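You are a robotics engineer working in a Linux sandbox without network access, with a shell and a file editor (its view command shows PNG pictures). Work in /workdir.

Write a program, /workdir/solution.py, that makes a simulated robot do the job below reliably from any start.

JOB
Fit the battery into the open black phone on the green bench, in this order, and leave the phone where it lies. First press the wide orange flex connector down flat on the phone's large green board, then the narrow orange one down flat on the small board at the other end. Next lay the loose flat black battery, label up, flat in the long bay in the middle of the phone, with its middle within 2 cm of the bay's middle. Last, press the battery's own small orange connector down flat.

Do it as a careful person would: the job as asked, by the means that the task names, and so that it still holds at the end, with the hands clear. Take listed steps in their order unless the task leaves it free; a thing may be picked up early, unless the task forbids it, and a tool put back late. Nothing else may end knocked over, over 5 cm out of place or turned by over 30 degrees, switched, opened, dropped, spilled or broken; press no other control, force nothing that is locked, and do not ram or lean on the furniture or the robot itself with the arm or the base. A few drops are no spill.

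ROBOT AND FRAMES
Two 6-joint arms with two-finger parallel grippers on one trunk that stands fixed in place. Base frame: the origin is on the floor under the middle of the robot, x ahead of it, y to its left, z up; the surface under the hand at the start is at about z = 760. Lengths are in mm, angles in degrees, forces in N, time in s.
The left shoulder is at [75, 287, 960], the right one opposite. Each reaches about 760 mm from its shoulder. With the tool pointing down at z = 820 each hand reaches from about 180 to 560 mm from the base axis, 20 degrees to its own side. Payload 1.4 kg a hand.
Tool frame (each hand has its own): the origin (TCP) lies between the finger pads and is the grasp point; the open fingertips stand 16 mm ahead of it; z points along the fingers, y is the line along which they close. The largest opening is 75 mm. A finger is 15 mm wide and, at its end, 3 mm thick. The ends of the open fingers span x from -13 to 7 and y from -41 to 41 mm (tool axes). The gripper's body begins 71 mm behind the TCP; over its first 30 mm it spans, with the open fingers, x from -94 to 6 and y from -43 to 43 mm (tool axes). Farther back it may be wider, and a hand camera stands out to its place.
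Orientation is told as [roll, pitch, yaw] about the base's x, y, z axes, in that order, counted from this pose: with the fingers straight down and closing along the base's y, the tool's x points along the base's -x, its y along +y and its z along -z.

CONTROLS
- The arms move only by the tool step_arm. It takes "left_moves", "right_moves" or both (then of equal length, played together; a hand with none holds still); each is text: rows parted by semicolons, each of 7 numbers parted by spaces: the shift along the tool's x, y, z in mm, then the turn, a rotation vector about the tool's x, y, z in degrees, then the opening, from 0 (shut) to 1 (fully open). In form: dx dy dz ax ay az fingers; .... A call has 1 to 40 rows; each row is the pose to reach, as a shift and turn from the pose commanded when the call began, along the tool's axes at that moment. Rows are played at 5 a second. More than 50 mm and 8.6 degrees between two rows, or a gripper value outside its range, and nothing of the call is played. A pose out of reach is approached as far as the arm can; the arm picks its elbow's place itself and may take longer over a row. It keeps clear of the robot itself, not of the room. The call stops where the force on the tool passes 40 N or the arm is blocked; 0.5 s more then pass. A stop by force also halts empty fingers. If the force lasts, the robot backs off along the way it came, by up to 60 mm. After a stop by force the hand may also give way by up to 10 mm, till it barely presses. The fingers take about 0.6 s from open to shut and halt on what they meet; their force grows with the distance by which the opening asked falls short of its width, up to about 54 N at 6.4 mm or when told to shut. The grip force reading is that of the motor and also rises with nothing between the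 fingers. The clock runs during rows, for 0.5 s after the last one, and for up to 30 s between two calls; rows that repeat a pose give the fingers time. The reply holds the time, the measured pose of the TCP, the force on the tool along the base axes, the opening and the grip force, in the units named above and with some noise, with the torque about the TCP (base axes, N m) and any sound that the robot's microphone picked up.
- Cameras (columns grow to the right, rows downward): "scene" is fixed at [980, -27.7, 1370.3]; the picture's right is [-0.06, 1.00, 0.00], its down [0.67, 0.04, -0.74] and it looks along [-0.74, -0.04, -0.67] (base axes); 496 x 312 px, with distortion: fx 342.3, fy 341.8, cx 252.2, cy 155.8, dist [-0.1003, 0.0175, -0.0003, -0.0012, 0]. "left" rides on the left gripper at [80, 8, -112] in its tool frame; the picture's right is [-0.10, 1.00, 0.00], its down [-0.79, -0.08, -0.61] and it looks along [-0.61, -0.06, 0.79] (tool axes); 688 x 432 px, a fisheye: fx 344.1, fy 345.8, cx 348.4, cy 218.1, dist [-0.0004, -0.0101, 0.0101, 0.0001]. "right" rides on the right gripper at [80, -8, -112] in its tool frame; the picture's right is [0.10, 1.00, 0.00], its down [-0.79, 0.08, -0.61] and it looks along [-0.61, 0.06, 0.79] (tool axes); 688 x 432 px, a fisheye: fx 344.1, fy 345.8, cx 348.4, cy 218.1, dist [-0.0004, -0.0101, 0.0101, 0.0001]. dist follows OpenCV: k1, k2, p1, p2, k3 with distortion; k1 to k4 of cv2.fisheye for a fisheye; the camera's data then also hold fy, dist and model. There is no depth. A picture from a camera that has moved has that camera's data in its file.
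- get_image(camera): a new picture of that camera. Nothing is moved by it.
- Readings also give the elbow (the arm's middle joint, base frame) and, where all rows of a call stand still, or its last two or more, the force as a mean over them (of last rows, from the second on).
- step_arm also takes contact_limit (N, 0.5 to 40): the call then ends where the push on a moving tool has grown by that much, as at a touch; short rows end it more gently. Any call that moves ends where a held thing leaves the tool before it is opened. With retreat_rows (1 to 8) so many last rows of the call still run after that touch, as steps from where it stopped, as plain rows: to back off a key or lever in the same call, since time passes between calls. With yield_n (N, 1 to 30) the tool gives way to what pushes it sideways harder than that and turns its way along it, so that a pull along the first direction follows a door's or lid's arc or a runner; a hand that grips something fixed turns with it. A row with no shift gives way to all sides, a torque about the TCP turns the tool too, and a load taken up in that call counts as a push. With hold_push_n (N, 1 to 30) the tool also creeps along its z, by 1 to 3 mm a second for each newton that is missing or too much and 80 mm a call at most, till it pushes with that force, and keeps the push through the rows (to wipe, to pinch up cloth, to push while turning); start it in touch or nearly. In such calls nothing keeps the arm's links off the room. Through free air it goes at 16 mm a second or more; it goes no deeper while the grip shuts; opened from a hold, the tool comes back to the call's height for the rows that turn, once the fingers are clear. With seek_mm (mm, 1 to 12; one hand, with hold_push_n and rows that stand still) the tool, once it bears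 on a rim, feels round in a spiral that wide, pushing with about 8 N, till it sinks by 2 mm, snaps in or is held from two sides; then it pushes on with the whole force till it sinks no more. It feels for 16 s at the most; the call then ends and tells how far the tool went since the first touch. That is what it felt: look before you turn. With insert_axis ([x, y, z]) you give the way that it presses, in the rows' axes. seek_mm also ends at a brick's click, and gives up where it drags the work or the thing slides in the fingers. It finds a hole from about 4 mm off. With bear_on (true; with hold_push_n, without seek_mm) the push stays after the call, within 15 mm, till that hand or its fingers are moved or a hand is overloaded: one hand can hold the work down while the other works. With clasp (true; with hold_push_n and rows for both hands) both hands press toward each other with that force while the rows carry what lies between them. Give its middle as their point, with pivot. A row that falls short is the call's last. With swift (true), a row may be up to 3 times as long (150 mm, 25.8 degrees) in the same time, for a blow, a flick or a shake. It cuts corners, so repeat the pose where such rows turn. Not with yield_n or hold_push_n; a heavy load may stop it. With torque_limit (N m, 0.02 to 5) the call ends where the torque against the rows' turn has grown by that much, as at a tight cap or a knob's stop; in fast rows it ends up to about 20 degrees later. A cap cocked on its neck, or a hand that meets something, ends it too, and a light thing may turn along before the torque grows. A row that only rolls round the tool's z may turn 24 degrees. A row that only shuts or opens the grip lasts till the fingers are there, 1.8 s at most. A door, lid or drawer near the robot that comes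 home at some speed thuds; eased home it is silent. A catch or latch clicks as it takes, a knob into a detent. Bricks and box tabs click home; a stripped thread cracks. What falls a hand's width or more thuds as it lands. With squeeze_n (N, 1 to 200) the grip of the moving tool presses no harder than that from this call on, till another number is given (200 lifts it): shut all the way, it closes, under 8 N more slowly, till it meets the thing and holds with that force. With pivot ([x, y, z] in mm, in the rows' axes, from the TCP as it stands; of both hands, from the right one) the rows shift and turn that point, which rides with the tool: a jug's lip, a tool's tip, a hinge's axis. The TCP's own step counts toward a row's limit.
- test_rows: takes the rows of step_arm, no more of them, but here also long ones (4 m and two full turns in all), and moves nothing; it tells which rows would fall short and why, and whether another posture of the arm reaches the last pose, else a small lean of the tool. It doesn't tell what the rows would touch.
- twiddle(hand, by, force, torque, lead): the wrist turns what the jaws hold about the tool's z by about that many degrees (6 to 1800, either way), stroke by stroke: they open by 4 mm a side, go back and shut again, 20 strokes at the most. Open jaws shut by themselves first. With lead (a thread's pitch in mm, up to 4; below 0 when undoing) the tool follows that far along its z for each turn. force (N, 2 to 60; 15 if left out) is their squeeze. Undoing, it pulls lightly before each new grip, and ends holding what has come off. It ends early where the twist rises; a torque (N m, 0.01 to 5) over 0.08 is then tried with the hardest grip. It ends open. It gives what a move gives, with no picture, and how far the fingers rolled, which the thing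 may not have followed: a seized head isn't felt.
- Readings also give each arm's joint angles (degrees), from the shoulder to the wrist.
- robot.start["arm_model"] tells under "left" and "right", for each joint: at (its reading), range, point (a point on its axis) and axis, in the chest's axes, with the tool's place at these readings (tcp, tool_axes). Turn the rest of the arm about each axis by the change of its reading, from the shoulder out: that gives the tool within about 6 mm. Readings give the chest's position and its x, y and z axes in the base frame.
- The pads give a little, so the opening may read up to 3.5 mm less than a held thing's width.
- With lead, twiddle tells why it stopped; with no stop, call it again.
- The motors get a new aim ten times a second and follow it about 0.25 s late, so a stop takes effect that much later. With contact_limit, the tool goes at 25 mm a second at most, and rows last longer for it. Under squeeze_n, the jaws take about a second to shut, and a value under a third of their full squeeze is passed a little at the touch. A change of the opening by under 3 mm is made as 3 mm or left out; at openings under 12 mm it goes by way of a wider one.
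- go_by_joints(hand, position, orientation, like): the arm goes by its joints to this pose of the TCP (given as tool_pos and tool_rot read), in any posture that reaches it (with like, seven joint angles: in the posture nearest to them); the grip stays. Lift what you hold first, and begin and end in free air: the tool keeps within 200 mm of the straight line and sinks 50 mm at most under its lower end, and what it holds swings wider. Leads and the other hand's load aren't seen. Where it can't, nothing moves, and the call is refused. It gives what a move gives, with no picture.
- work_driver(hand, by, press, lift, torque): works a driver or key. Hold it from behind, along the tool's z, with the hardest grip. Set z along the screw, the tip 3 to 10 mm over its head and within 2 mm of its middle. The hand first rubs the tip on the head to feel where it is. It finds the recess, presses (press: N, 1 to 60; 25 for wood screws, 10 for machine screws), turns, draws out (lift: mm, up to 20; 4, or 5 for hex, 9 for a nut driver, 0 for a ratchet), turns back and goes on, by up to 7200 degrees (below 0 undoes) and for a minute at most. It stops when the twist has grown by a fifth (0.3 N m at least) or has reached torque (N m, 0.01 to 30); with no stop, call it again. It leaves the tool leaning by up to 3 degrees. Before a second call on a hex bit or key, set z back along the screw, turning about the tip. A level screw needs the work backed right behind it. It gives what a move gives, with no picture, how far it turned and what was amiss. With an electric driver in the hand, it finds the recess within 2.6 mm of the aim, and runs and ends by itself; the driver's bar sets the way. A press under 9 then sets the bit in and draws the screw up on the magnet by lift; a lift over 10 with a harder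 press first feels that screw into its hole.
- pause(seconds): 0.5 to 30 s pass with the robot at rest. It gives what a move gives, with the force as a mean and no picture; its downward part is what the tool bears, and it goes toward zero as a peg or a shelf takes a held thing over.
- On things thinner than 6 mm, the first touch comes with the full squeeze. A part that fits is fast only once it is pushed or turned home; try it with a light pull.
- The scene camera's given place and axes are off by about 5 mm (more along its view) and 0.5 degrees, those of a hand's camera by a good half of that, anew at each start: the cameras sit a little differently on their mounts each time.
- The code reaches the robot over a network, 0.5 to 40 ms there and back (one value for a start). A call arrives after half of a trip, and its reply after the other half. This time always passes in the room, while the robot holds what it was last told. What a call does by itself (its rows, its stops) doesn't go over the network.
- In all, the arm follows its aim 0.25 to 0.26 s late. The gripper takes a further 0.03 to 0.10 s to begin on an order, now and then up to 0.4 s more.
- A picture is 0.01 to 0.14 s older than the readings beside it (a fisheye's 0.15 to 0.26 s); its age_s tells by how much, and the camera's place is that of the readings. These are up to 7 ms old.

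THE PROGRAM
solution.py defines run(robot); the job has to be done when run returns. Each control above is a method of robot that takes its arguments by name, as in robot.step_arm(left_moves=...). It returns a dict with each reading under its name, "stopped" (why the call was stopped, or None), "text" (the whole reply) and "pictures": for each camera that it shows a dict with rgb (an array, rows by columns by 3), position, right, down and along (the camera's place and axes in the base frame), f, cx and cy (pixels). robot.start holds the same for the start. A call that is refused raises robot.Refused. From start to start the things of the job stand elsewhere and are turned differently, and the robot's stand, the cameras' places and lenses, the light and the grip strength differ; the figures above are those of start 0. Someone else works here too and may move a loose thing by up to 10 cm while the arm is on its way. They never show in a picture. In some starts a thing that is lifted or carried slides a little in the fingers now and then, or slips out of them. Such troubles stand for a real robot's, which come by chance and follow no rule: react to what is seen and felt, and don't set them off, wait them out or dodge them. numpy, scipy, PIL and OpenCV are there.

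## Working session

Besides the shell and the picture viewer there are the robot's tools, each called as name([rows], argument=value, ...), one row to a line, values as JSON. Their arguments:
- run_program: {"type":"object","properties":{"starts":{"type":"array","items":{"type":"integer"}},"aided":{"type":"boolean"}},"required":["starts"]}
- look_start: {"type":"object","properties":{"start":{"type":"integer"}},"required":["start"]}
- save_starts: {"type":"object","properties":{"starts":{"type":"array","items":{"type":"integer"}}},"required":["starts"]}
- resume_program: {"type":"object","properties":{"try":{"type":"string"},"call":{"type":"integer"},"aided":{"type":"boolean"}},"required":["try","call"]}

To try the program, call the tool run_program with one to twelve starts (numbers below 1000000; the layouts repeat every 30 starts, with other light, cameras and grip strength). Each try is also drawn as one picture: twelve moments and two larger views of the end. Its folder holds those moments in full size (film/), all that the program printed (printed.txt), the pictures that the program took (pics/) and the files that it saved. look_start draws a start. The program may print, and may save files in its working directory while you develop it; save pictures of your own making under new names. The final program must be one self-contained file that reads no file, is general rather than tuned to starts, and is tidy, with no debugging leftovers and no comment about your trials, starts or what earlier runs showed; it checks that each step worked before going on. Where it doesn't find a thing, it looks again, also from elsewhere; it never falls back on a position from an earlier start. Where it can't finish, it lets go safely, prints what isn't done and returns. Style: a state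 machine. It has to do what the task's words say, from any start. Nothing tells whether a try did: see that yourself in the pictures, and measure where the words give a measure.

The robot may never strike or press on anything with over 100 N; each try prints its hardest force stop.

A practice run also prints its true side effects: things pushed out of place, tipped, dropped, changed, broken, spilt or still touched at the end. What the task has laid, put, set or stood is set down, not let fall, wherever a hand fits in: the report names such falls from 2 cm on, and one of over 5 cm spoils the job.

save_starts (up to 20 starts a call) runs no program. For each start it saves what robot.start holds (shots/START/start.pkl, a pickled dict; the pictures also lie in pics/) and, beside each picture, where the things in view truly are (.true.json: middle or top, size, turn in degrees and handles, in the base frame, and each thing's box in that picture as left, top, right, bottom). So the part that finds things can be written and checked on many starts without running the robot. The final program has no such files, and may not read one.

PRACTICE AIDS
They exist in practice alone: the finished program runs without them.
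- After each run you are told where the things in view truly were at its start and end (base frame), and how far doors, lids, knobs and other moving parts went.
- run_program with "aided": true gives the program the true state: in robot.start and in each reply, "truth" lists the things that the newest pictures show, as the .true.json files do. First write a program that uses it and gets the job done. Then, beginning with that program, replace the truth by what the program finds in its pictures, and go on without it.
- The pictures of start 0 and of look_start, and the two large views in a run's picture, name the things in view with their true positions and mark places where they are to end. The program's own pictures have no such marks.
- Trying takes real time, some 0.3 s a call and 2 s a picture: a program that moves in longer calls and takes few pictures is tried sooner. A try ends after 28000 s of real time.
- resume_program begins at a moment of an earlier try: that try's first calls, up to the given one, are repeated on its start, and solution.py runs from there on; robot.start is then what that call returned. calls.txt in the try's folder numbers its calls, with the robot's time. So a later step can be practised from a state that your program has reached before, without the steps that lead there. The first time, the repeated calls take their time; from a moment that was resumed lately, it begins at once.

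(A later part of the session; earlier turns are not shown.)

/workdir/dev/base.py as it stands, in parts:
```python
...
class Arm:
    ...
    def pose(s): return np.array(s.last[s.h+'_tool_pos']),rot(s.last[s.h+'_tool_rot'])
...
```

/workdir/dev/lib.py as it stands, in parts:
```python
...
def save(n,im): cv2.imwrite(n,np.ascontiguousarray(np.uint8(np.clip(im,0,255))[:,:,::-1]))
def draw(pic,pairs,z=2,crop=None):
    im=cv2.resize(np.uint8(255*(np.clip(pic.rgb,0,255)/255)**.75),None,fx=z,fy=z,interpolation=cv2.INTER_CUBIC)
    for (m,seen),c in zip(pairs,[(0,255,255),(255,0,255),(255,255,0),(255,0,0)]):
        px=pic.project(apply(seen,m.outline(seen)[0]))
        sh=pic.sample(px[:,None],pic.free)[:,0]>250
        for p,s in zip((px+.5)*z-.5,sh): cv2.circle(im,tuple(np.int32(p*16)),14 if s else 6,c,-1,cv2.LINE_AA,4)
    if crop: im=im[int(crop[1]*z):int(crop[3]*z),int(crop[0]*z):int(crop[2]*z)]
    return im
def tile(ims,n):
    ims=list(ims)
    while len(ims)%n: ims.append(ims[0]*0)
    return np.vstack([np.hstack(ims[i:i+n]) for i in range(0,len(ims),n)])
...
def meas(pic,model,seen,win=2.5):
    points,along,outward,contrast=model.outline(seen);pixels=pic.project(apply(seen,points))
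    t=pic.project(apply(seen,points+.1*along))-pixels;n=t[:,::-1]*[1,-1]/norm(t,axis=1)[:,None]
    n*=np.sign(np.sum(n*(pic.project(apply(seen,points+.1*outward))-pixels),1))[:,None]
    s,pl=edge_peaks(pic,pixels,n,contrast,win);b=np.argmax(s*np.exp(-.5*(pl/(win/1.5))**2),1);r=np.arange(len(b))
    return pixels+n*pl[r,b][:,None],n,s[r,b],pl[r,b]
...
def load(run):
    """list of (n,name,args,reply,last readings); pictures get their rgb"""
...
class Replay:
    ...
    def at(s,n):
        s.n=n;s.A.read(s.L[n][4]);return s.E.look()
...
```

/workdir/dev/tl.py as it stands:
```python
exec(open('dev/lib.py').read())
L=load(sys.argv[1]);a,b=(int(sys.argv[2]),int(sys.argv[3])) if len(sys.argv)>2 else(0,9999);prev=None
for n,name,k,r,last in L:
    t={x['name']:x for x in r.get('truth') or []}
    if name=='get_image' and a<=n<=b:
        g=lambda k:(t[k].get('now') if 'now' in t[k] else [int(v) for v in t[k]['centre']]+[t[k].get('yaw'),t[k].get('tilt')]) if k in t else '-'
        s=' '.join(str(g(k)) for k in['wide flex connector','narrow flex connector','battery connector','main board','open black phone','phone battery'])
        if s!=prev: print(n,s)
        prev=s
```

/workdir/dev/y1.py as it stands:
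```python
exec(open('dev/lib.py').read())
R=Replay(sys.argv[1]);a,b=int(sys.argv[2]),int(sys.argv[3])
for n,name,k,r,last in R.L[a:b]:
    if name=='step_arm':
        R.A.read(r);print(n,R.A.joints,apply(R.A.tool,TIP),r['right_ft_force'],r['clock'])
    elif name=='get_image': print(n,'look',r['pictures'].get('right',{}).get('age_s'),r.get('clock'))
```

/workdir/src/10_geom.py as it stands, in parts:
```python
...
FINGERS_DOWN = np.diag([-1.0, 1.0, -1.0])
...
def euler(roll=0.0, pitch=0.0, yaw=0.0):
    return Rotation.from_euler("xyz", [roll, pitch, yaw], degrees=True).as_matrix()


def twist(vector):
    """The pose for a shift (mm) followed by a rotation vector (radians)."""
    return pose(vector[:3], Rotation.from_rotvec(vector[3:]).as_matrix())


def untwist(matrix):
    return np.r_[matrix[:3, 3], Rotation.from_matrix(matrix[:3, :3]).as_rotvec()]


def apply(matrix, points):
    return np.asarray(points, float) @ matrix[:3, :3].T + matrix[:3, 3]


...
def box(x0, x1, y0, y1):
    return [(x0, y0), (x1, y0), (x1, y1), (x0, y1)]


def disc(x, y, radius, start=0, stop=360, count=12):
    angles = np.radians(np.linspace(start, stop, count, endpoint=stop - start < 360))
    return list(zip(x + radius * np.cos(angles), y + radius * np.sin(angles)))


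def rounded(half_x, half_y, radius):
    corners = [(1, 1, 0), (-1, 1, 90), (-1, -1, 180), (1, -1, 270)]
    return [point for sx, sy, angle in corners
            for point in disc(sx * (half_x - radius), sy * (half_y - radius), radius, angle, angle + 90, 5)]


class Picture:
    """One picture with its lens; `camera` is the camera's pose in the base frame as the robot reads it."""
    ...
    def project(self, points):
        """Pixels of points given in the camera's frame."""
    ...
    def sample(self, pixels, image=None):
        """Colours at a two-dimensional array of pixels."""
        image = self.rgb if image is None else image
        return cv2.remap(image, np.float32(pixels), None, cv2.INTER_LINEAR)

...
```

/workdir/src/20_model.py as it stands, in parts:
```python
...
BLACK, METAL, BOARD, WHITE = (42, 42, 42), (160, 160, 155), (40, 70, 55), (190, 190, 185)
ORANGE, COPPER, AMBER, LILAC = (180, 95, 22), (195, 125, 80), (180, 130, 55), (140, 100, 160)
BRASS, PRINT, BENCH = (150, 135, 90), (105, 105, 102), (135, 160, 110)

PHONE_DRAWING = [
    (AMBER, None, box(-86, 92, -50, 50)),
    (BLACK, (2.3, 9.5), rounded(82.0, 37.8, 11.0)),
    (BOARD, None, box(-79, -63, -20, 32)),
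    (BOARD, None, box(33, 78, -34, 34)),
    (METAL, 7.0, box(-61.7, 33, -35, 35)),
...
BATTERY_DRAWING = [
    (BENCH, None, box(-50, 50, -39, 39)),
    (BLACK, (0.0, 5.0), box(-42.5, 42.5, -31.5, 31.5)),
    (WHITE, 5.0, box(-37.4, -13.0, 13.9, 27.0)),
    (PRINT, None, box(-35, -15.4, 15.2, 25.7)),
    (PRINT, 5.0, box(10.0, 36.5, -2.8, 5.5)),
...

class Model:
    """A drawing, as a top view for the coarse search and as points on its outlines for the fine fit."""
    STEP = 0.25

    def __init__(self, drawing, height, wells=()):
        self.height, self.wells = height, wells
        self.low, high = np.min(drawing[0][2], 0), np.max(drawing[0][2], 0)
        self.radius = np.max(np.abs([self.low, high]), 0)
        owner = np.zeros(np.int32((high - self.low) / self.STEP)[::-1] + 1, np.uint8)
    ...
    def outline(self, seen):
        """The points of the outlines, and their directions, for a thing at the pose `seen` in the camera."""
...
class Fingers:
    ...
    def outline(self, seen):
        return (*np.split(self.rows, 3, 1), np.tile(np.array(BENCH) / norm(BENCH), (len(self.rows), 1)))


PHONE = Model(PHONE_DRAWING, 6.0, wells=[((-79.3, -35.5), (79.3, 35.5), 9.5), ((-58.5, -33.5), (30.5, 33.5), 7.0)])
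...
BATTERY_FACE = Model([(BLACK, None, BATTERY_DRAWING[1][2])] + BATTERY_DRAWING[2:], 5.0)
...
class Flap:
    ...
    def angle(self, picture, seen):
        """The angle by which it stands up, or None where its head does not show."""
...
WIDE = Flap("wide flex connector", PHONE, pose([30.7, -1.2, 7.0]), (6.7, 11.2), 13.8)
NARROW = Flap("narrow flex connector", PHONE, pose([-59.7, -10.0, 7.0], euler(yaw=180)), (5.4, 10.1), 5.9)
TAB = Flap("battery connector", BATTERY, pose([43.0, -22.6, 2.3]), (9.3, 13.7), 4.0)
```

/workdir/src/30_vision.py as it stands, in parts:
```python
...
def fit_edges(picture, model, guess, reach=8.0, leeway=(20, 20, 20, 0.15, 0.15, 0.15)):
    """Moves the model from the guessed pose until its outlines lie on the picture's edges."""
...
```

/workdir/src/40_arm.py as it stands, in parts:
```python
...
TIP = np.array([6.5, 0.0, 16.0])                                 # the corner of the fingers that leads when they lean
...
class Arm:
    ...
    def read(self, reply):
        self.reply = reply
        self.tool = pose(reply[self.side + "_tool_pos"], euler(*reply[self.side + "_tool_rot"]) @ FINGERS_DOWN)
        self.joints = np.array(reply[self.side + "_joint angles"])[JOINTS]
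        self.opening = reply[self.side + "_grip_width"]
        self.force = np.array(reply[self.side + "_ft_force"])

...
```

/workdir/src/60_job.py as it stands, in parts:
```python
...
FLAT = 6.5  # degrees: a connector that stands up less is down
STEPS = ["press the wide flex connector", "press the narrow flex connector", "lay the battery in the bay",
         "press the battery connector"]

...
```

View /workdir/dev/a.png

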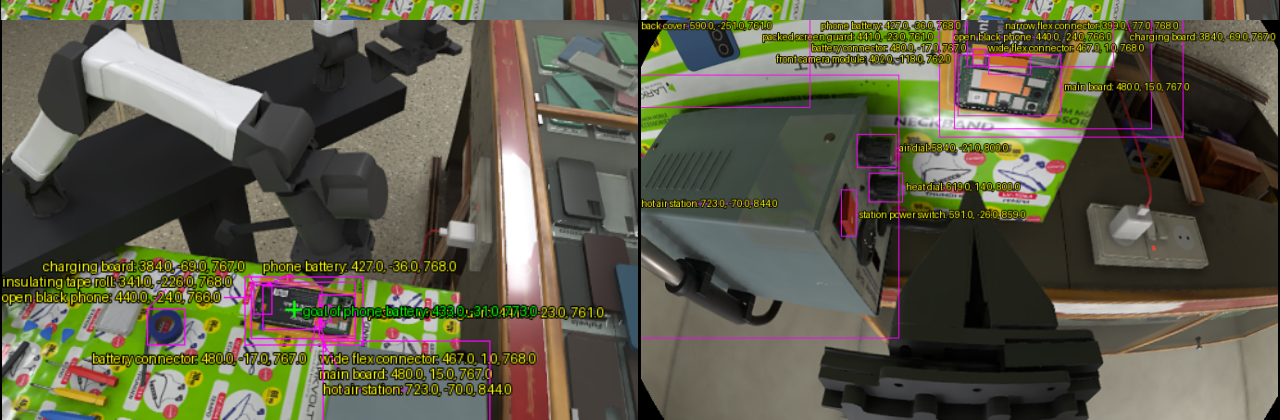

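```bash
cd /workdir; python3 dev/tl.py 020_start14 73 113 | cut -c1-120; python3 dev/y1.py 020_start14 100 112 | cut -c1-100;  python3 dev/y1.py 020_start14 117 126 | cut -c1-100; grep -n "" runs/020_start14/trace.txt | sed -n '/== nudge/,/== check/p' | head -8 | cut -c1-100
```

```text
74 1.3 - 55.0 [513, -22, 767, -138.0, 0] [473, -61, 766, -136.0, 0] [576, 110, 776, -135.0, 2]
76 1.3 1.3 55.0 [512, -23, 767, -138.0, 0] [472, -62, 766, -136.0, 0] [459, -75, 781, -137.0, 1]
79 1.3 1.3 54.9 [512, -23, 767, -138.0, 0] [472, -62, 766, -136.0, 0] [456, -74, 773, -135.0, 1]
82 1.3 1.3 54.9 [512, -23, 767, -138.0, 0] [472, -62, 766, -136.0, 0] [459, -74, 775, -136.0, 1]
85 1.3 1.3 54.9 [512, -23, 767, -138.0, 0] [472, -62, 766, -136.0, 0] [459, -74, 776, -136.0, 1]
91 1.3 1.3 54.9 [512, -23, 767, -138.0, 0] [472, -62, 765, -136.0, 0] [458, -73, 770, -135.0, 1]
94 1.4 1.4 54.9 [512, -23, 767, -138.0, 0] [472, -62, 766, -136.0, 0] [459, -75, 771, -136.0, 1]
96 1.4 1.4 54.9 [512, -23, 767, -138.0, 0] [472, -62, 766, -136.0, 0] [459, -74, 772, -136.0, 1]
102 1.4 1.4 54.8 [512, -23, 767, -138.0, 0] [472, -62, 766, -136.0, 0] [458, -74, 772, -136.0, 1]
105 1.4 1.4 54.8 [512, -23, 767, -138.0, 0] [472, -62, 766, -136.0, 0] [460, -75, 772, -136.0, 1]
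108 1.4 1.4 54.8 [512, -23, 767, -138.0, 0] [472, -62, 766, -136.0, 0] [459, -73, 772, -136.0, 0]
112 1.4 1.4 54.8 [510, -22, 767, -140.0, 0] [469, -59, 766, -138.0, 0] [459, -74, 768, -138.0, 1]
100 [ 25.8  30.5 124.7 -19.3  76.6 -10.7] [453.01 -73.3  774.09] [-2.2, -1.9, 0.0] 121.2
101 [ 25.9  30.5 124.7 -19.6  76.5 -10.9] [453.39 -72.17 774.72] [-0.1, 0.2, -0.1] 122.7
102 look 0.204 None
103 [ 25.9  30.5 124.7 -19.9  76.5 -10.9] [454.02 -71.42 775.14] [-0.5, -0.5, -0.5] 124.2
104 [ 25.9  30.5 124.7 -19.8  77.  -11. ] [454.39 -73.18 774.72] [0.3, 0.6, 0.3] 125.5
105 look 0.225 None
106 [ 25.9  30.5 124.7 -19.8  76.7 -11. ] [454.04 -72.69 775.03] [1.8, 0.9, -1.2] 127.0
107 [ 25.8  30.5 124.8 -19.9  76.3 -11. ] [453.81 -71.41 774.95] [0.5, 0.2, 0.1] 128.3
108 look 0.2 None
109 [ 25.9  30.4 124.7 -20.1  76.5 -11. ] [455.44 -70.69 776.39] [1.4, 0.3, -0.7] 130.2
110 [ 25.9  24.1 123.1 -12.6  76.5 -11. ] [456.31 -70.35 814.23] [-0.9, -0.5, 0.6] 131.9
111 [ 29.9  52.8  57.7  58.1  85.3 -12.4] [476.07 -55.28 828.7 ] [-4.3, -2.8, -0.7] 137.7
117 look 0.205 None
118 [29.2 46.4 83.1 33.6 84.9 -9.3] [462.21 -66.41 772.6 ] [-1.5, -0.6, 0.9] 144.9
119 [29.2 46.6 82.7 34.5 85.  -9.2] [460.15 -67.2  772.32] [-4.0, -1.6, -0.4] 146.4
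120 [29.3 46.6 83.  34.1 85.3 -9.2] [460.1  -66.87 771.51] [5.9, 4.2, 5.0] 147.6
121 [29.6 46.6 83.  34.1 85.4 -9.1] [459.22 -65.4  771.61] [6.0, 2.8, 5.0] 148.5
122 [29.8 46.6 83.  34.1 85.8 -9. ] [459.1  -64.99 771.41] [3.7, 0.9, 4.7] 149.4
123 [29.9 46.6 83.  34.1 86.1 -9. ] [458.71 -64.85 771.51] [2.9, 0.5, 5.6] 150.3
124 [29.6 46.1 83.6 33.5 86.  -9. ] [460.12 -66.65 772.4 ] [2.0, 0.5, 0.6] 151.4
125 [29.7 43.4 81.1 38.7 86.1 -9.1] [460.88 -66.28 802.99] [-1.0, -0.3, -0.3] 152.7
59:112 == nudge_battery 1.4 | 1.4 | 54.8 | 469,-59,766 y-138 t0 | 459,-74,768 y-138 t1 open 74.9
60:  114 B tip [-0.1  1.9 35.4] lean [ -0.7 -16.   -0. ] sh 0.81 n 113 
61:  117 B tip [-0.  -0.2 17.4] lean [  0.3 -15.   -0.1] sh 0.84 n 95 
62:  126 B tip [ 4.7 -0.6 37. ] lean [ -0.5 -15.2   0.1] sh 0.78 n 111 
63:126 == check_battery 1.4 | 1.5 | 54.8 | 469,-59,766 y-138 t0 | 459,-74,768 y-138 t1 open 0.0
66:128 == nudge_battery 1.4 | 1.5 | 54.8 | 469,-59,766 y-138 t0 | 459,-74,768 y-138 t1 open 74.9
67:  130 B tip [-1.   1.9 32.1] lean [ -0.1 -16.3   0. ] sh 0.75 n 100 
68:  133 B tip [ 2.2  0.7 14.8] lean [  0.2 -15.2  -0. ] sh 0.80 n 92 
```

```bash
cd /workdir; cat >> dev/lib.py <<'E'
def fits(run):
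    L=load(run);f=open(glob.glob('/workdir/runs/%s*'%run)[0]+'/fits.pkl','rb');out=[]
    while True:
        try: d=pickle.load(f)
        except EOFError: return out
        pic=Picture(L[d['n']][3]['pictures']['right']);pic.free=np.unpackbits(d['free']).reshape(432,688)*np.uint8(255);d['pic']=pic;d['run']=run;d['last']=L[d['n']][4];out.append(d)
E
cat > dev/y7.py <<'E'
exec(open('dev/lib.py').read())
ims=[]
for run in sys.argv[1:]:
    F=fits(run);h=[d for d in F if d['held']];b,p=h[-2],h[-1]
    pic=p['pic'];im=draw(pic,[(PHONE,p['seen'])],2.6,(190,0,500,260));pic=b['pic'];im2=draw(pic,[(BATTERY_FACE,b['seen'])],2.6,(190,0,500,260))
    m=(im2[...,0]<60)&(im2[...,1]>230)&(im2[...,2]>230);im[m]=(255,0,255);ims.append(im)
save('dev/a.png',tile(ims,2))
E
rm -f dev/a.png; python3 dev/y7.py 020_start21 020_start28
```

```text
(no output)
```

View /workdir/dev/a.png

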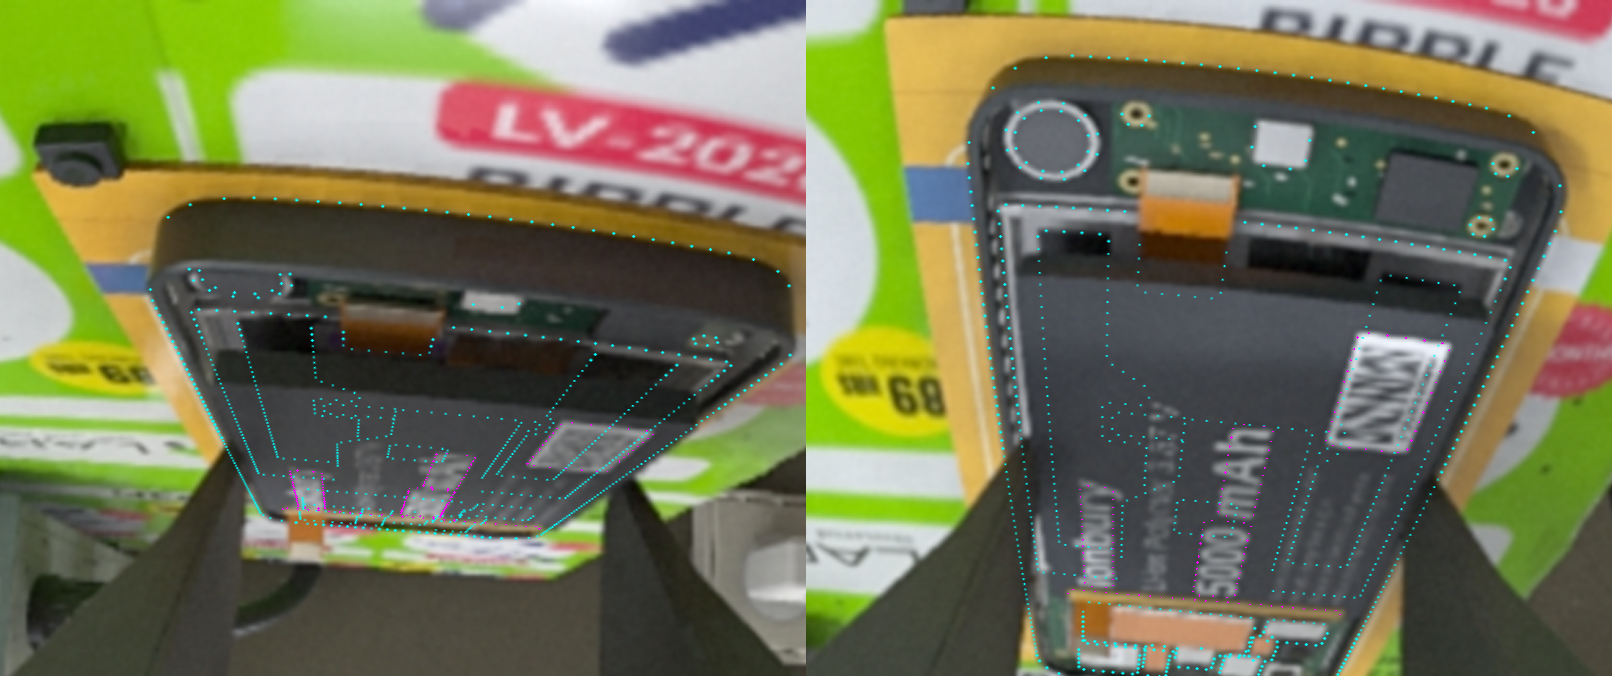

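```bash
cd /workdir; cat > dev/ba.py <<'E'
exec(open('dev/lib.py').read())
def onb(x0,x1,y0,y1,t=-2.2): return [tuple(euler(yaw=t)[:2,:2]@(np.array(c)-[56,0])+[56,0]) for c in box(x0,x1,y0,y1)]
def poly(*a): return list(zip(a[::2],a[1::2]))
def unb(c):
    c=(np.array(c)-[56,0])@euler(yaw=-2.2)[:2,:2]+[56,0];x,y=np.sort(c[:,0]),np.sort(c[:,1]);return [x[:2].mean(),x[2:].mean(),y[:2].mean(),y[2:].mean()]
def parametrise(drawing,board_from=99):
    P=[]
    for i,(c,h,k) in enumerate(drawing):
        k=np.array(k,float);n=len(k)
        if i>=board_from: f,a=onb,unb(k)
        elif n==4 and k[0,1]==k[1,1] and k[1,0]==k[2,0]: f,a=box,[k[0,0],k[1,0],k[0,1],k[2,1]]
        elif n==20: f,a=rounded,[k[:,0].max(),k[:,1].max(),k[:,1].max()-k[0,1]]
        elif n in(6,12) and np.ptp(norm(k-k.mean(0),axis=1))<1e-6: f,a=(lambda x,y,r,n=n:disc(x,y,r,count=n)),[*k.mean(0),norm(k[0]-k.mean(0))];f.__name__='disc'
        else: f,a=poly,list(k.ravel())
        P.append(dict(c=c,h=None if h is None else np.atleast_1d(np.array(h,float)),f=f,a=np.array(a,float)))
    return P
def todraw(P): return [(p['c'],None if p['h'] is None else tuple(p['h']) if len(p['h'])==2 else p['h'][0],p['f'](*p['a'])) for p in P]
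def bundle(P,data,wells,height,rounds=4,fixed=lambda i,j:None,face=False):
    idx={};x0=[]
    for i,p in enumerate(P):
        if p['h'] is None: continue
        idx[i]=len(x0);x0+=list(p['a'])+list(p['h'])
    x0=np.array(x0);N=len(x0);x=x0.copy();sig=np.full(N,0.6)
    for i,k in idx.items():
        for j in range(len(P[i]['a'])+len(P[i]['h'])):
            if fixed(i,j): sig[k+j]=fixed(i,j)
    for it in range(rounds):
        M=Model(todraw(P),height,wells);D=np.zeros((len(M.points),2,N));H=np.zeros((len(M.points),2,N))
        for r,(pt,row) in enumerate(zip(M.points,M.part)):
            i=int(row[0]);p=P[i];c=np.array(p['f'](*p['a']));e=np.argmin(norm(c-row[1:3],axis=1));e2=(e+1)%len(c);s=norm(pt-c[e])/norm(c[e2]-c[e])
            for j in range(len(p['a'])):
                a=p['a'].copy();a[j]+=.01;d=(np.array(p['f'](*a))-c)/.01;D[r,:,idx[i]+j]=d[e]*(1-s)+d[e2]*s
            k=idx[i]+len(p['a']);H[r,0,k]=1;H[r,1,k+len(p['h'])-1]=1
        A=np.diag(1/sig**2);b=-(x-x0)/sig**2;stat=np.zeros((len(P),3));shares=[]
        for d in data:
            pic=d['pic'];M_=M
            if d.get('on'): pass
            seen=d['seen'];pts,al,ou,co=M.outline(seen);sh=np.where(M.shown)[0]
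            facing=np.sum((inv(seen)[:2,3]-M.points[sh])*M.outward[sh],1)>0
            q,n,s,miss=meas(pic,M,seen,2.5);px=pic.project(apply(seen,pts));vis=pic.sample(px[:,None],pic.free)[:,0]>250
            if d.get('on'): vis&=M.part[sh,0]!=1
            w=vis*s/(s+8)/(1+(miss/.7)**2)**2/.6**2/8
            st=np.diag([1e-2]*3+[1e-4]*3);J=np.stack([np.sum(n*(pic.project(apply(seen@twist(t),pts))-px),1)/t.sum() for t in st],1)
            G=J[:,0:1]*D[sh,0]+J[:,1:2]*D[sh,1]+J[:,2:3]*H[sh,np.where(facing,0,1)]
            Hp=J.T@(J*w[:,None])+np.diag([.01]*3+[100]*3);C=G.T@(J*w[:,None]);Hi=inv(Hp);bp=J.T@(w*miss)
            A+=G.T@(G*w[:,None])-C@Hi@C.T;b+=G.T@(w*miss)-C@Hi@bp;d['_']=(Hi,C,bp)
            ok=(s>4)&(abs(miss)<.9);shares.append(ok[vis].mean())
            np.add.at(stat,np.int32(M.part[sh,0])[vis],np.c_[np.ones(vis.sum()),ok[vis],(s>4)[vis]])
        dx=np.linalg.solve(A,b);x+=dx
        for d in data: Hi,C,bp=d['_'];d['seen']=d['seen']@twist(Hi@(bp-C.T@dx))
        for i,k in idx.items(): p=P[i];n=len(p['a']);p['a']=x[k:k+n].copy();p['h']=x[k+n:k+n+len(p['h'])].copy()
        print('round',it,'share %.3f'%np.mean(shares),'step %.2f'%abs(dx).max(),flush=True)
    for i,k in idx.items(): p=P[i];n=len(p['a']);print(i,p['f'].__name__,np.round(p['h'],1),np.round(p['a'],1),'max d %.1f'%abs(x-x0)[k:k+n+len(p['h'])].max(),'n %d ok %.2f'%(stat[i,0]/len(data),stat[i,1]/max(stat[i,0],1)))
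if __name__=='__main__':
    runs=[os.path.basename(r) for r in sorted(glob.glob('runs/019_*')+glob.glob('runs/020_*'))];F=[]
    for r in runs:
        f=fits(r);f=[d for d in f if d['share']>.6 and d['truth']['open black phone']['tilt']==0];last=None
        for k,d in enumerate(f):
            d['k']=k
            if d['thing']=='P' and k<4: continue
            if last is not None and last['thing']==d['thing'] and norm(last['seen'][:3,3]-d['seen'][:3,3])<5: continue
            if any(e['thing']==d['thing'] and e['run']==r and norm(e['seen'][:3,3]-d['seen'][:3,3])<4 for e in F): continue
            F.append(d);last=d
    PH=[d for d in F if d['thing']=='P'];BA=[d for d in F if d['thing']=='B'];print(len(PH),len(BA))
    P=parametrise(PHONE_DRAWING,20);bundle(P,PH,PHONE.wells,6,6,lambda i,j:.02 if i==1 and j in(0,1) else .05 if i==1 and j==4 else None)
    B=parametrise(BATTERY_DRAWING);bundle(B,BA,(),5,6,lambda i,j:.05 if i==1 else .05 if j==4 else None)
E
time python3 dev/ba.py
```

```text
90 100
round 0 share 0.793 step 1.04
round 1 share 0.910 step 0.41
round 2 share 0.922 step 0.37
round 3 share 0.944 step 0.30
round 4 share 0.946 step 0.14
round 5 share 0.951 step 0.16
1 rounded [2.7 9.5] [82.  37.8  9.3] max d 1.7 n 119 ok 0.96
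4 box [6.9] [-61.4  32.4 -34.5  34.7] max d 0.6 n 72 ok 0.97
5 poly [4.9] [-54.1  30.1  24.3  30.2  24.3  17.1 -10.1  17.1 -11.6  20.1 -20.2  20.1 -21.5  18.1 -54.   18. ] max d 0.3 n 39 ok 1.00
6 poly [4.8] [-56.  -20.  -30.8 -20.1 -24.8 -13.1 -20.7 -12.9 -20.6 -21.  -10.7 -21.  -10.7 -12.9  24.5 -13.1  24.5 -30.1 -55.9 -30.1] max d 0.4 n 33 ok 1.00
7 box [4.8] [-18.7 -12.6 -19.1  18.1] max d 0.3 n 6 ok 0.98
8 box [5.2] [-61.  -45.9 -15.9  -4.1] max d 0.1 n 4 ok 0.94
9 poly [4.7] [-18.6  15.   33.   15.1  33.  -17.    7.5 -17.1  -1.5  -6.9 -18.5  -6.9] max d 0.4 n 19 ok 0.97
10 box [5.1] [ 4.8 15.9 -6.5  4.6] max d 0.3 n 6 ok 1.00
14 box [6.4 8.1] [-77.7 -71.8  -2.3   3.9] max d 0.5 n 3 ok 0.85
15 disc [7.8] [-72.3 -27.4   6.1] max d 0.8 n 5 ok 0.92
16 disc [7.8] [-72.4 -27.4   4.9] max d 0.8 n 6 ok 0.92
17 disc [6.5] [-76.3  28.9   2. ] max d 0.2 n 1 ok 0.99
18 disc [6.7] [-66.2  28.8   2. ] max d 0.3 n 3 ok 0.97
19 disc [6.5] [-76.3 -17.1   2.1] max d 0.2 n 1 ok 0.95
20 onb [7.9 8.5] [ 44.6  61.3 -25.6  12.8] max d 0.9 n 14 ok 0.78
22 onb [7.7 8.1] [44.6 51.6 16.3 29.7] max d 1.0 n 8 ok 0.99
23 onb [7.7 8.3] [64.6 76.1  9.3 17.8] max d 1.1 n 8 ok 0.99
24 onb [7.8 8.5] [62.9 69.9 -2.8  6. ] max d 0.9 n 5 ok 0.98
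25 onb [7.9 8.4] [ 64.6  76.3 -26.7 -12.1] max d 1.1 n 12 ok 0.91
26 onb [7.9 8.8] [53.3 62.  14.6 20.5] max d 0.6 n 5 ok 0.57
27 onb [8.  8.6] [ 63.6  76.6 -10.3  -4.9] max d 0.8 n 7 ok 0.91
round 0 share 0.766 step 0.40
round 1 share 0.861 step 0.19
round 2 share 0.873 step 0.13
round 3 share 0.879 step 0.06
round 4 share 0.879 step 0.02
round 5 share 0.881 step 0.01
1 box [0. 5.] [-42.5  42.5 -31.5  31.5] max d 0.0 n 43 ok 0.84
2 box [5.] [-37.9 -13.6  13.8  26.7] max d 0.6 n 28 ok 1.00
4 box [5.] [ 9.8 36.2 -2.5  5.1] max d 0.4 n 27 ok 0.78
5 box [5.] [-15.4   8.1  -0.7   5.2] max d 0.6 n 23 ok 0.84
6 box [5.] [  2.5  36.3 -24.3 -19.2] max d 0.5 n 34 ok 0.89
7 box [5.] [ 39.1  45.  -28.1  28.2] max d 0.6 n 25 ok 0.98
real	0m11.354s
user	0m13.156s
sys	0m0.986s
```

```bash
cd /workdir; python3 - <<'E'
s=open('src/20_model.py').read()
a=s.index("PHONE_DRAWING = [");b=s.index("class Model:")
s=s[:a]+'''

def on_board(*limits):
    """A rectangle on the large board, which sits a little askew."""
    return (np.array(box(*limits)) - [56, 0]) @ euler(yaw=2.2)[:2, :2] + [56, 0]


PHONE_DRAWING = [
    (AMBER, None, box(-86, 92, -50, 50)),
    (BLACK, (2.7, 9.5), rounded(82.0, 37.8, 9.3)),
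    (BOARD, None, box(-79, -63, -20, 32)),
    (BOARD, None, box(32.4, 78, -34, 34)),
    (METAL, 6.9, box(-61.4, 32.4, -34.5, 34.7)),
    (BLACK, 4.9, [(-54.1, 30.1), (24.3, 30.1), (24.3, 17.1), (-10.1, 17.1), (-11.6, 20.1), (-20.2, 20.1),
                  (-21.5, 18.1), (-54.1, 18.1)]),
    (BLACK, 4.8, [(-56.0, -20.1), (-30.8, -20.1), (-24.8, -13.0), (-20.7, -13.0), (-20.7, -21.0),
                  (-10.7, -21.0), (-10.7, -13.0), (24.5, -13.0), (24.5, -30.1), (-56.0, -30.1)]),
    (LILAC, 4.8, box(-18.7, -12.6, -19.1, 18.1)),
    (ORANGE, 5.2, box(-61, -45.9, -15.9, -4.1)),
    (ORANGE, 4.7, [(-18.5, 15.0), (33, 15.0), (33, -17.1), (7.5, -17.1), (-1.5, -6.9), (-18.5, -6.9)]),
    (METAL, 5.1, box(4.8, 15.9, -6.5, 4.6)),
    (PRINT, None, box(7, 14, -4.5, 2.3)),
    (ORANGE, None, box(-66, -58, -16.1, -3.9)),
    (ORANGE, None, box(28, 39, -17.3, 15.1)),
    (WHITE, (6.4, 8.1), box(-77.7, -71.8, -2.3, 3.9)),
    (WHITE, 7.8, disc(-72.3, -27.4, 6.1)),
    (BLACK, 7.8, disc(-72.3, -27.4, 4.9)),
    (BRASS, 6.5, disc(-76.3, 28.9, 2.0, count=6)),
    (BRASS, 6.6, disc(-66.2, 28.8, 2.0, count=6)),
    (BRASS, 6.5, disc(-76.3, -17.1, 2.0, count=6)),
    (METAL, (7.9, 8.5), on_board(44.6, 61.3, -25.6, 12.8)),
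    (COPPER, None, on_board(46.5, 61.4, -18.5, 12.9)),
    (METAL, (7.7, 8.1), on_board(44.6, 51.6, 16.3, 29.7)),
    (METAL, (7.7, 8.3), on_board(64.6, 76.1, 9.3, 17.8)),
    (METAL, (7.8, 8.5), on_board(62.9, 69.9, -2.8, 6.0)),
    (METAL, (7.9, 8.4), on_board(64.6, 76.3, -26.7, -12.1)),
    (COPPER, (7.9, 8.8), on_board(53.3, 62.0, 14.6, 20.5)),
    (COPPER, (8.0, 8.6), on_board(63.6, 76.6, -10.3, -4.9)),
]

BATTERY_DRAWING = [
    (BENCH, None, box(-50, 50, -39, 39)),
    (BLACK, (0.0, 5.0), box(-42.5, 42.5, -31.5, 31.5)),
    (WHITE, 5.0, box(-37.9, -13.6, 13.8, 26.7)),
    (PRINT, None, box(-35.5, -16, 15.1, 25.4)),
    (PRINT, 5.0, box(9.8, 36.2, -2.5, 5.1)),
    (PRINT, 5.0, box(-15.4, 8.1, -0.7, 5.2)),
    (PRINT, 5.0, box(2.5, 36.3, -24.3, -19.2)),
    (AMBER, 5.0, box(39.1, 45, -28.1, 28.2)),
    (BENCH, None, box(42.5, 50, -39, 39)),
]


'''+s[b:]
open('src/20_model.py','w').write(s)
E
cat > dev/y8.py <<'E'
exec(open('dev/lib.py').read())
runs=[os.path.basename(r) for p in sys.argv[1:] for r in sorted(glob.glob('runs/%s*'%p))];rows={}
for r in runs:
    F=fits(r)
    for b,p in zip(F,F[1:]):
        if b['n']==p['n'] and b['thing']=='B' and p['thing']=='P' and b['on']:
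            t=p['truth'];P,B=t['open black phone'],t['phone battery']
            if P['tilt']: continue
            d=euler(yaw=P['yaw']+180).T@(np.array(B['centre'])-P['centre'])+[0,0,5.6]
            fb=fit_edges(b['pic'],BATTERY_FACE,b['seen'],3);fp=fit_edges(p['pic'],PHONE,p['seen'],3)
            rel=inv(fp.seen)@fb.seen;old=inv(p['seen'])@b['seen']
            rows.setdefault((r,b['held']),[]).append(np.r_[apply(old,[0,0,2.5])-d,apply(rel,[0,0,2.5])-d,np.degrees(untwist(rel)[4])-B['tilt'],fb.share,fp.share,Rotation.from_matrix((inv(fp.seen)@inv(p['mount'])@pose(rotation=FINGERS_DOWN))[:3,:3]).as_euler('xyz',degrees=True)[1]])
for k,v in sorted(rows.items(),key=lambda k:k[0][1]): print(k,len(v),np.mean(v,0).round(1))
E
python3 dev/y8.py 019 020
```

```text
('019_start17', False) 1 [  0.3  -0.2  -1.4   0.    0.1  -1.    0.3   0.9   1.  -10. ]
('019_start3', False) 1 [ -0.1   0.2  -1.9   0.6   0.3  -1.4   0.2   0.9   1.  -10.2]
('020_start14', False) 7 [  1.   -0.1  -1.9   1.1   0.   -1.1   0.3   0.9   1.  -10. ]
('020_start20', False) 1 [  0.8  -0.4  -2.4   1.5  -0.3  -1.9  -0.3   0.9   1.  -10.1]
('020_start21', False) 6 [  1.   -0.1  -1.5   0.6   0.1  -1.6  -0.    0.9   1.  -10.3]
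('020_start28', False) 1 [-0.4 -0.1 -1.6  0.5  0.1 -1.3  0.   0.9  1.  -9.9]
('020_start29', False) 1 [  0.6  -0.7  -1.7   1.3  -0.5  -1.3   0.2   0.9   1.  -10.6]
('020_start9', False) 1 [  0.2  -1.   -1.7   1.   -0.9  -1.5   0.2   0.9   1.  -10.2]
('019_start14', True) 7 [  1.9  -0.1  -0.1   1.6   0.    0.1   0.2   0.9   0.8 -43.2]
('019_start17', True) 7 [  1.8  -0.1  -0.7   1.3  -0.1  -0.1  -0.3   0.9   0.9 -27.7]
('019_start21', True) 12 [  1.9   0.2  -0.3   1.5   0.2  -0.2   0.2   0.9   0.8 -43.6]
('019_start3', True) 5 [  1.7  -0.2  -0.7   1.3  -0.2  -0.   -0.2   0.9   0.9 -21.4]
('020_start14', True) 12 [  1.9  -0.1  -0.3   1.5  -0.   -0.1   0.2   0.9   0.9 -43.8]
('020_start20', True) 8 [  1.7   0.3  -0.3   1.4   0.5   0.   -0.3   0.9   0.9 -35.4]
('020_start21', True) 11 [  2.6  -0.3  -0.2   1.9  -0.3   0.    0.1   0.9   0.8 -44.3]
('020_start28', True) 5 [  1.8  -0.1  -1.1   1.3  -0.1  -0.3  -0.2   0.9   0.9 -20.8]
('020_start29', True) 11 [  1.2  -0.2  -0.2   0.9  -0.1   0.    0.1   0.9   0.9 -39.8]
('020_start9', True) 7 [  2.2  -0.8  -0.8   1.7  -0.7  -0.2  -0.2   0.9   0.9 -30.4]
```

```bash
cd /workdir; cat > dev/y9.py <<'E'
exec(open('dev/lib.py').read())
runs=[os.path.basename(r) for p in sys.argv[1:] for r in sorted(glob.glob('runs/%s*'%p))]
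for r in runs:
    out={'T':[],'W':[],'N':[]}
    for d in fits(r):
        t=d['truth'];tip=apply(inv(d['seen'])@inv(d['mount']),TIP)
        if t['open black phone']['tilt'] or d['held']: continue
        if d['thing']=='B' and d['on'] and tip[2]>24 and tip[0]>35 and t['battery connector']['now']<50:
            f=fit_edges(d['pic'],BATTERY_FACE,d['seen'],3);out['T'].append((t['battery connector']['now'],TAB.angle(d['pic'],f.seen),round(f.share,2)))
        if d['thing']=='P' and 28<tip[2]<45:
            f=fit_edges(d['pic'],PHONE,d['seen'],3)
            if 25<tip[0]<45: out['W'].append((t['wide flex connector']['now'],WIDE.angle(d['pic'],f.seen)))
            if tip[0]<-55: out['N'].append((t['narrow flex connector']['now'],NARROW.angle(d['pic'],f.seen)))
    print(r,str(out).replace('np.float64','').replace('(','').replace(')',';').replace(';,',''))
E
python3 dev/y9.py 019 020
```

```text
019_start14 {'T': [], 'W': [24.0, 31.0; 1.3, 0.0;;], 'N': [21.9, 18.0; 1.3, 2.0;;]}
019_start17 {'T': [3.7, 2.0 0.87; 3.7, 2.0 0.85; 0.6, -1.0 0.84;;], 'W': [24.0, 31.0; 1.3, -1.0;;], 'N': [21.9, 18.0; 1.4, 1.0;;]}
019_start21 {'T': [], 'W': [24.0, 31.0; 1.3, 1.0;;], 'N': [21.9, 19.0; 1.4, 2.0;;]}
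019_start3 {'T': [11.1, 8.0 0.87; 11.1, 8.0 0.85; 1.5, -2.0 0.86;;], 'W': [24.0, 31.0; 1.3, 1.0;;], 'N': [21.9, 18.0; 1.4, 2.0;;]}
020_start14 {'T': [], 'W': [24.0, 31.0; 1.3, 0.0;;], 'N': [21.9, 19.0; 1.3, 2.0;;]}
020_start20 {'T': [2.3, 0.0 0.85; 2.3, 0.0 0.82; -0.0, -4.0 0.84;;], 'W': [24.0, 31.0; 1.3, 0.0;;], 'N': [21.9, 17.0; 1.3, 1.0;;]}
020_start21 {'T': [4.3, 2.0 0.86; 4.3, 2.0 0.84; 4.3, 2.0 0.85;;], 'W': [24.0, 31.0; 1.3, 0.0;;], 'N': [21.9, 19.0; 1.3, 2.0;;]}
020_start28 {'T': [9.4, 6.0 0.82; 9.4, 6.0 0.85; -0.0, -1.0 0.83;;], 'W': [24.0, 31.0; 1.3, 1.0;;], 'N': [21.9, 19.0; 1.4, 1.0;;]}
020_start29 {'T': [9.9, 7.0 0.86; 9.9, 8.0 0.85; -0.0, -3.0 0.85;;], 'W': [24.0, 31.0; 1.3, 0.0;;], 'N': [21.9, 18.0; 1.4, 2.0;;]}
020_start9 {'T': [15.2, 13.0 0.87; 15.2, 12.0 0.86; -0.0, -3.0 0.85;;], 'W': [24.0, 31.0; 1.3, 1.0;;], 'N': [21.9, 20.0; 1.4, 2.0;;]}
```

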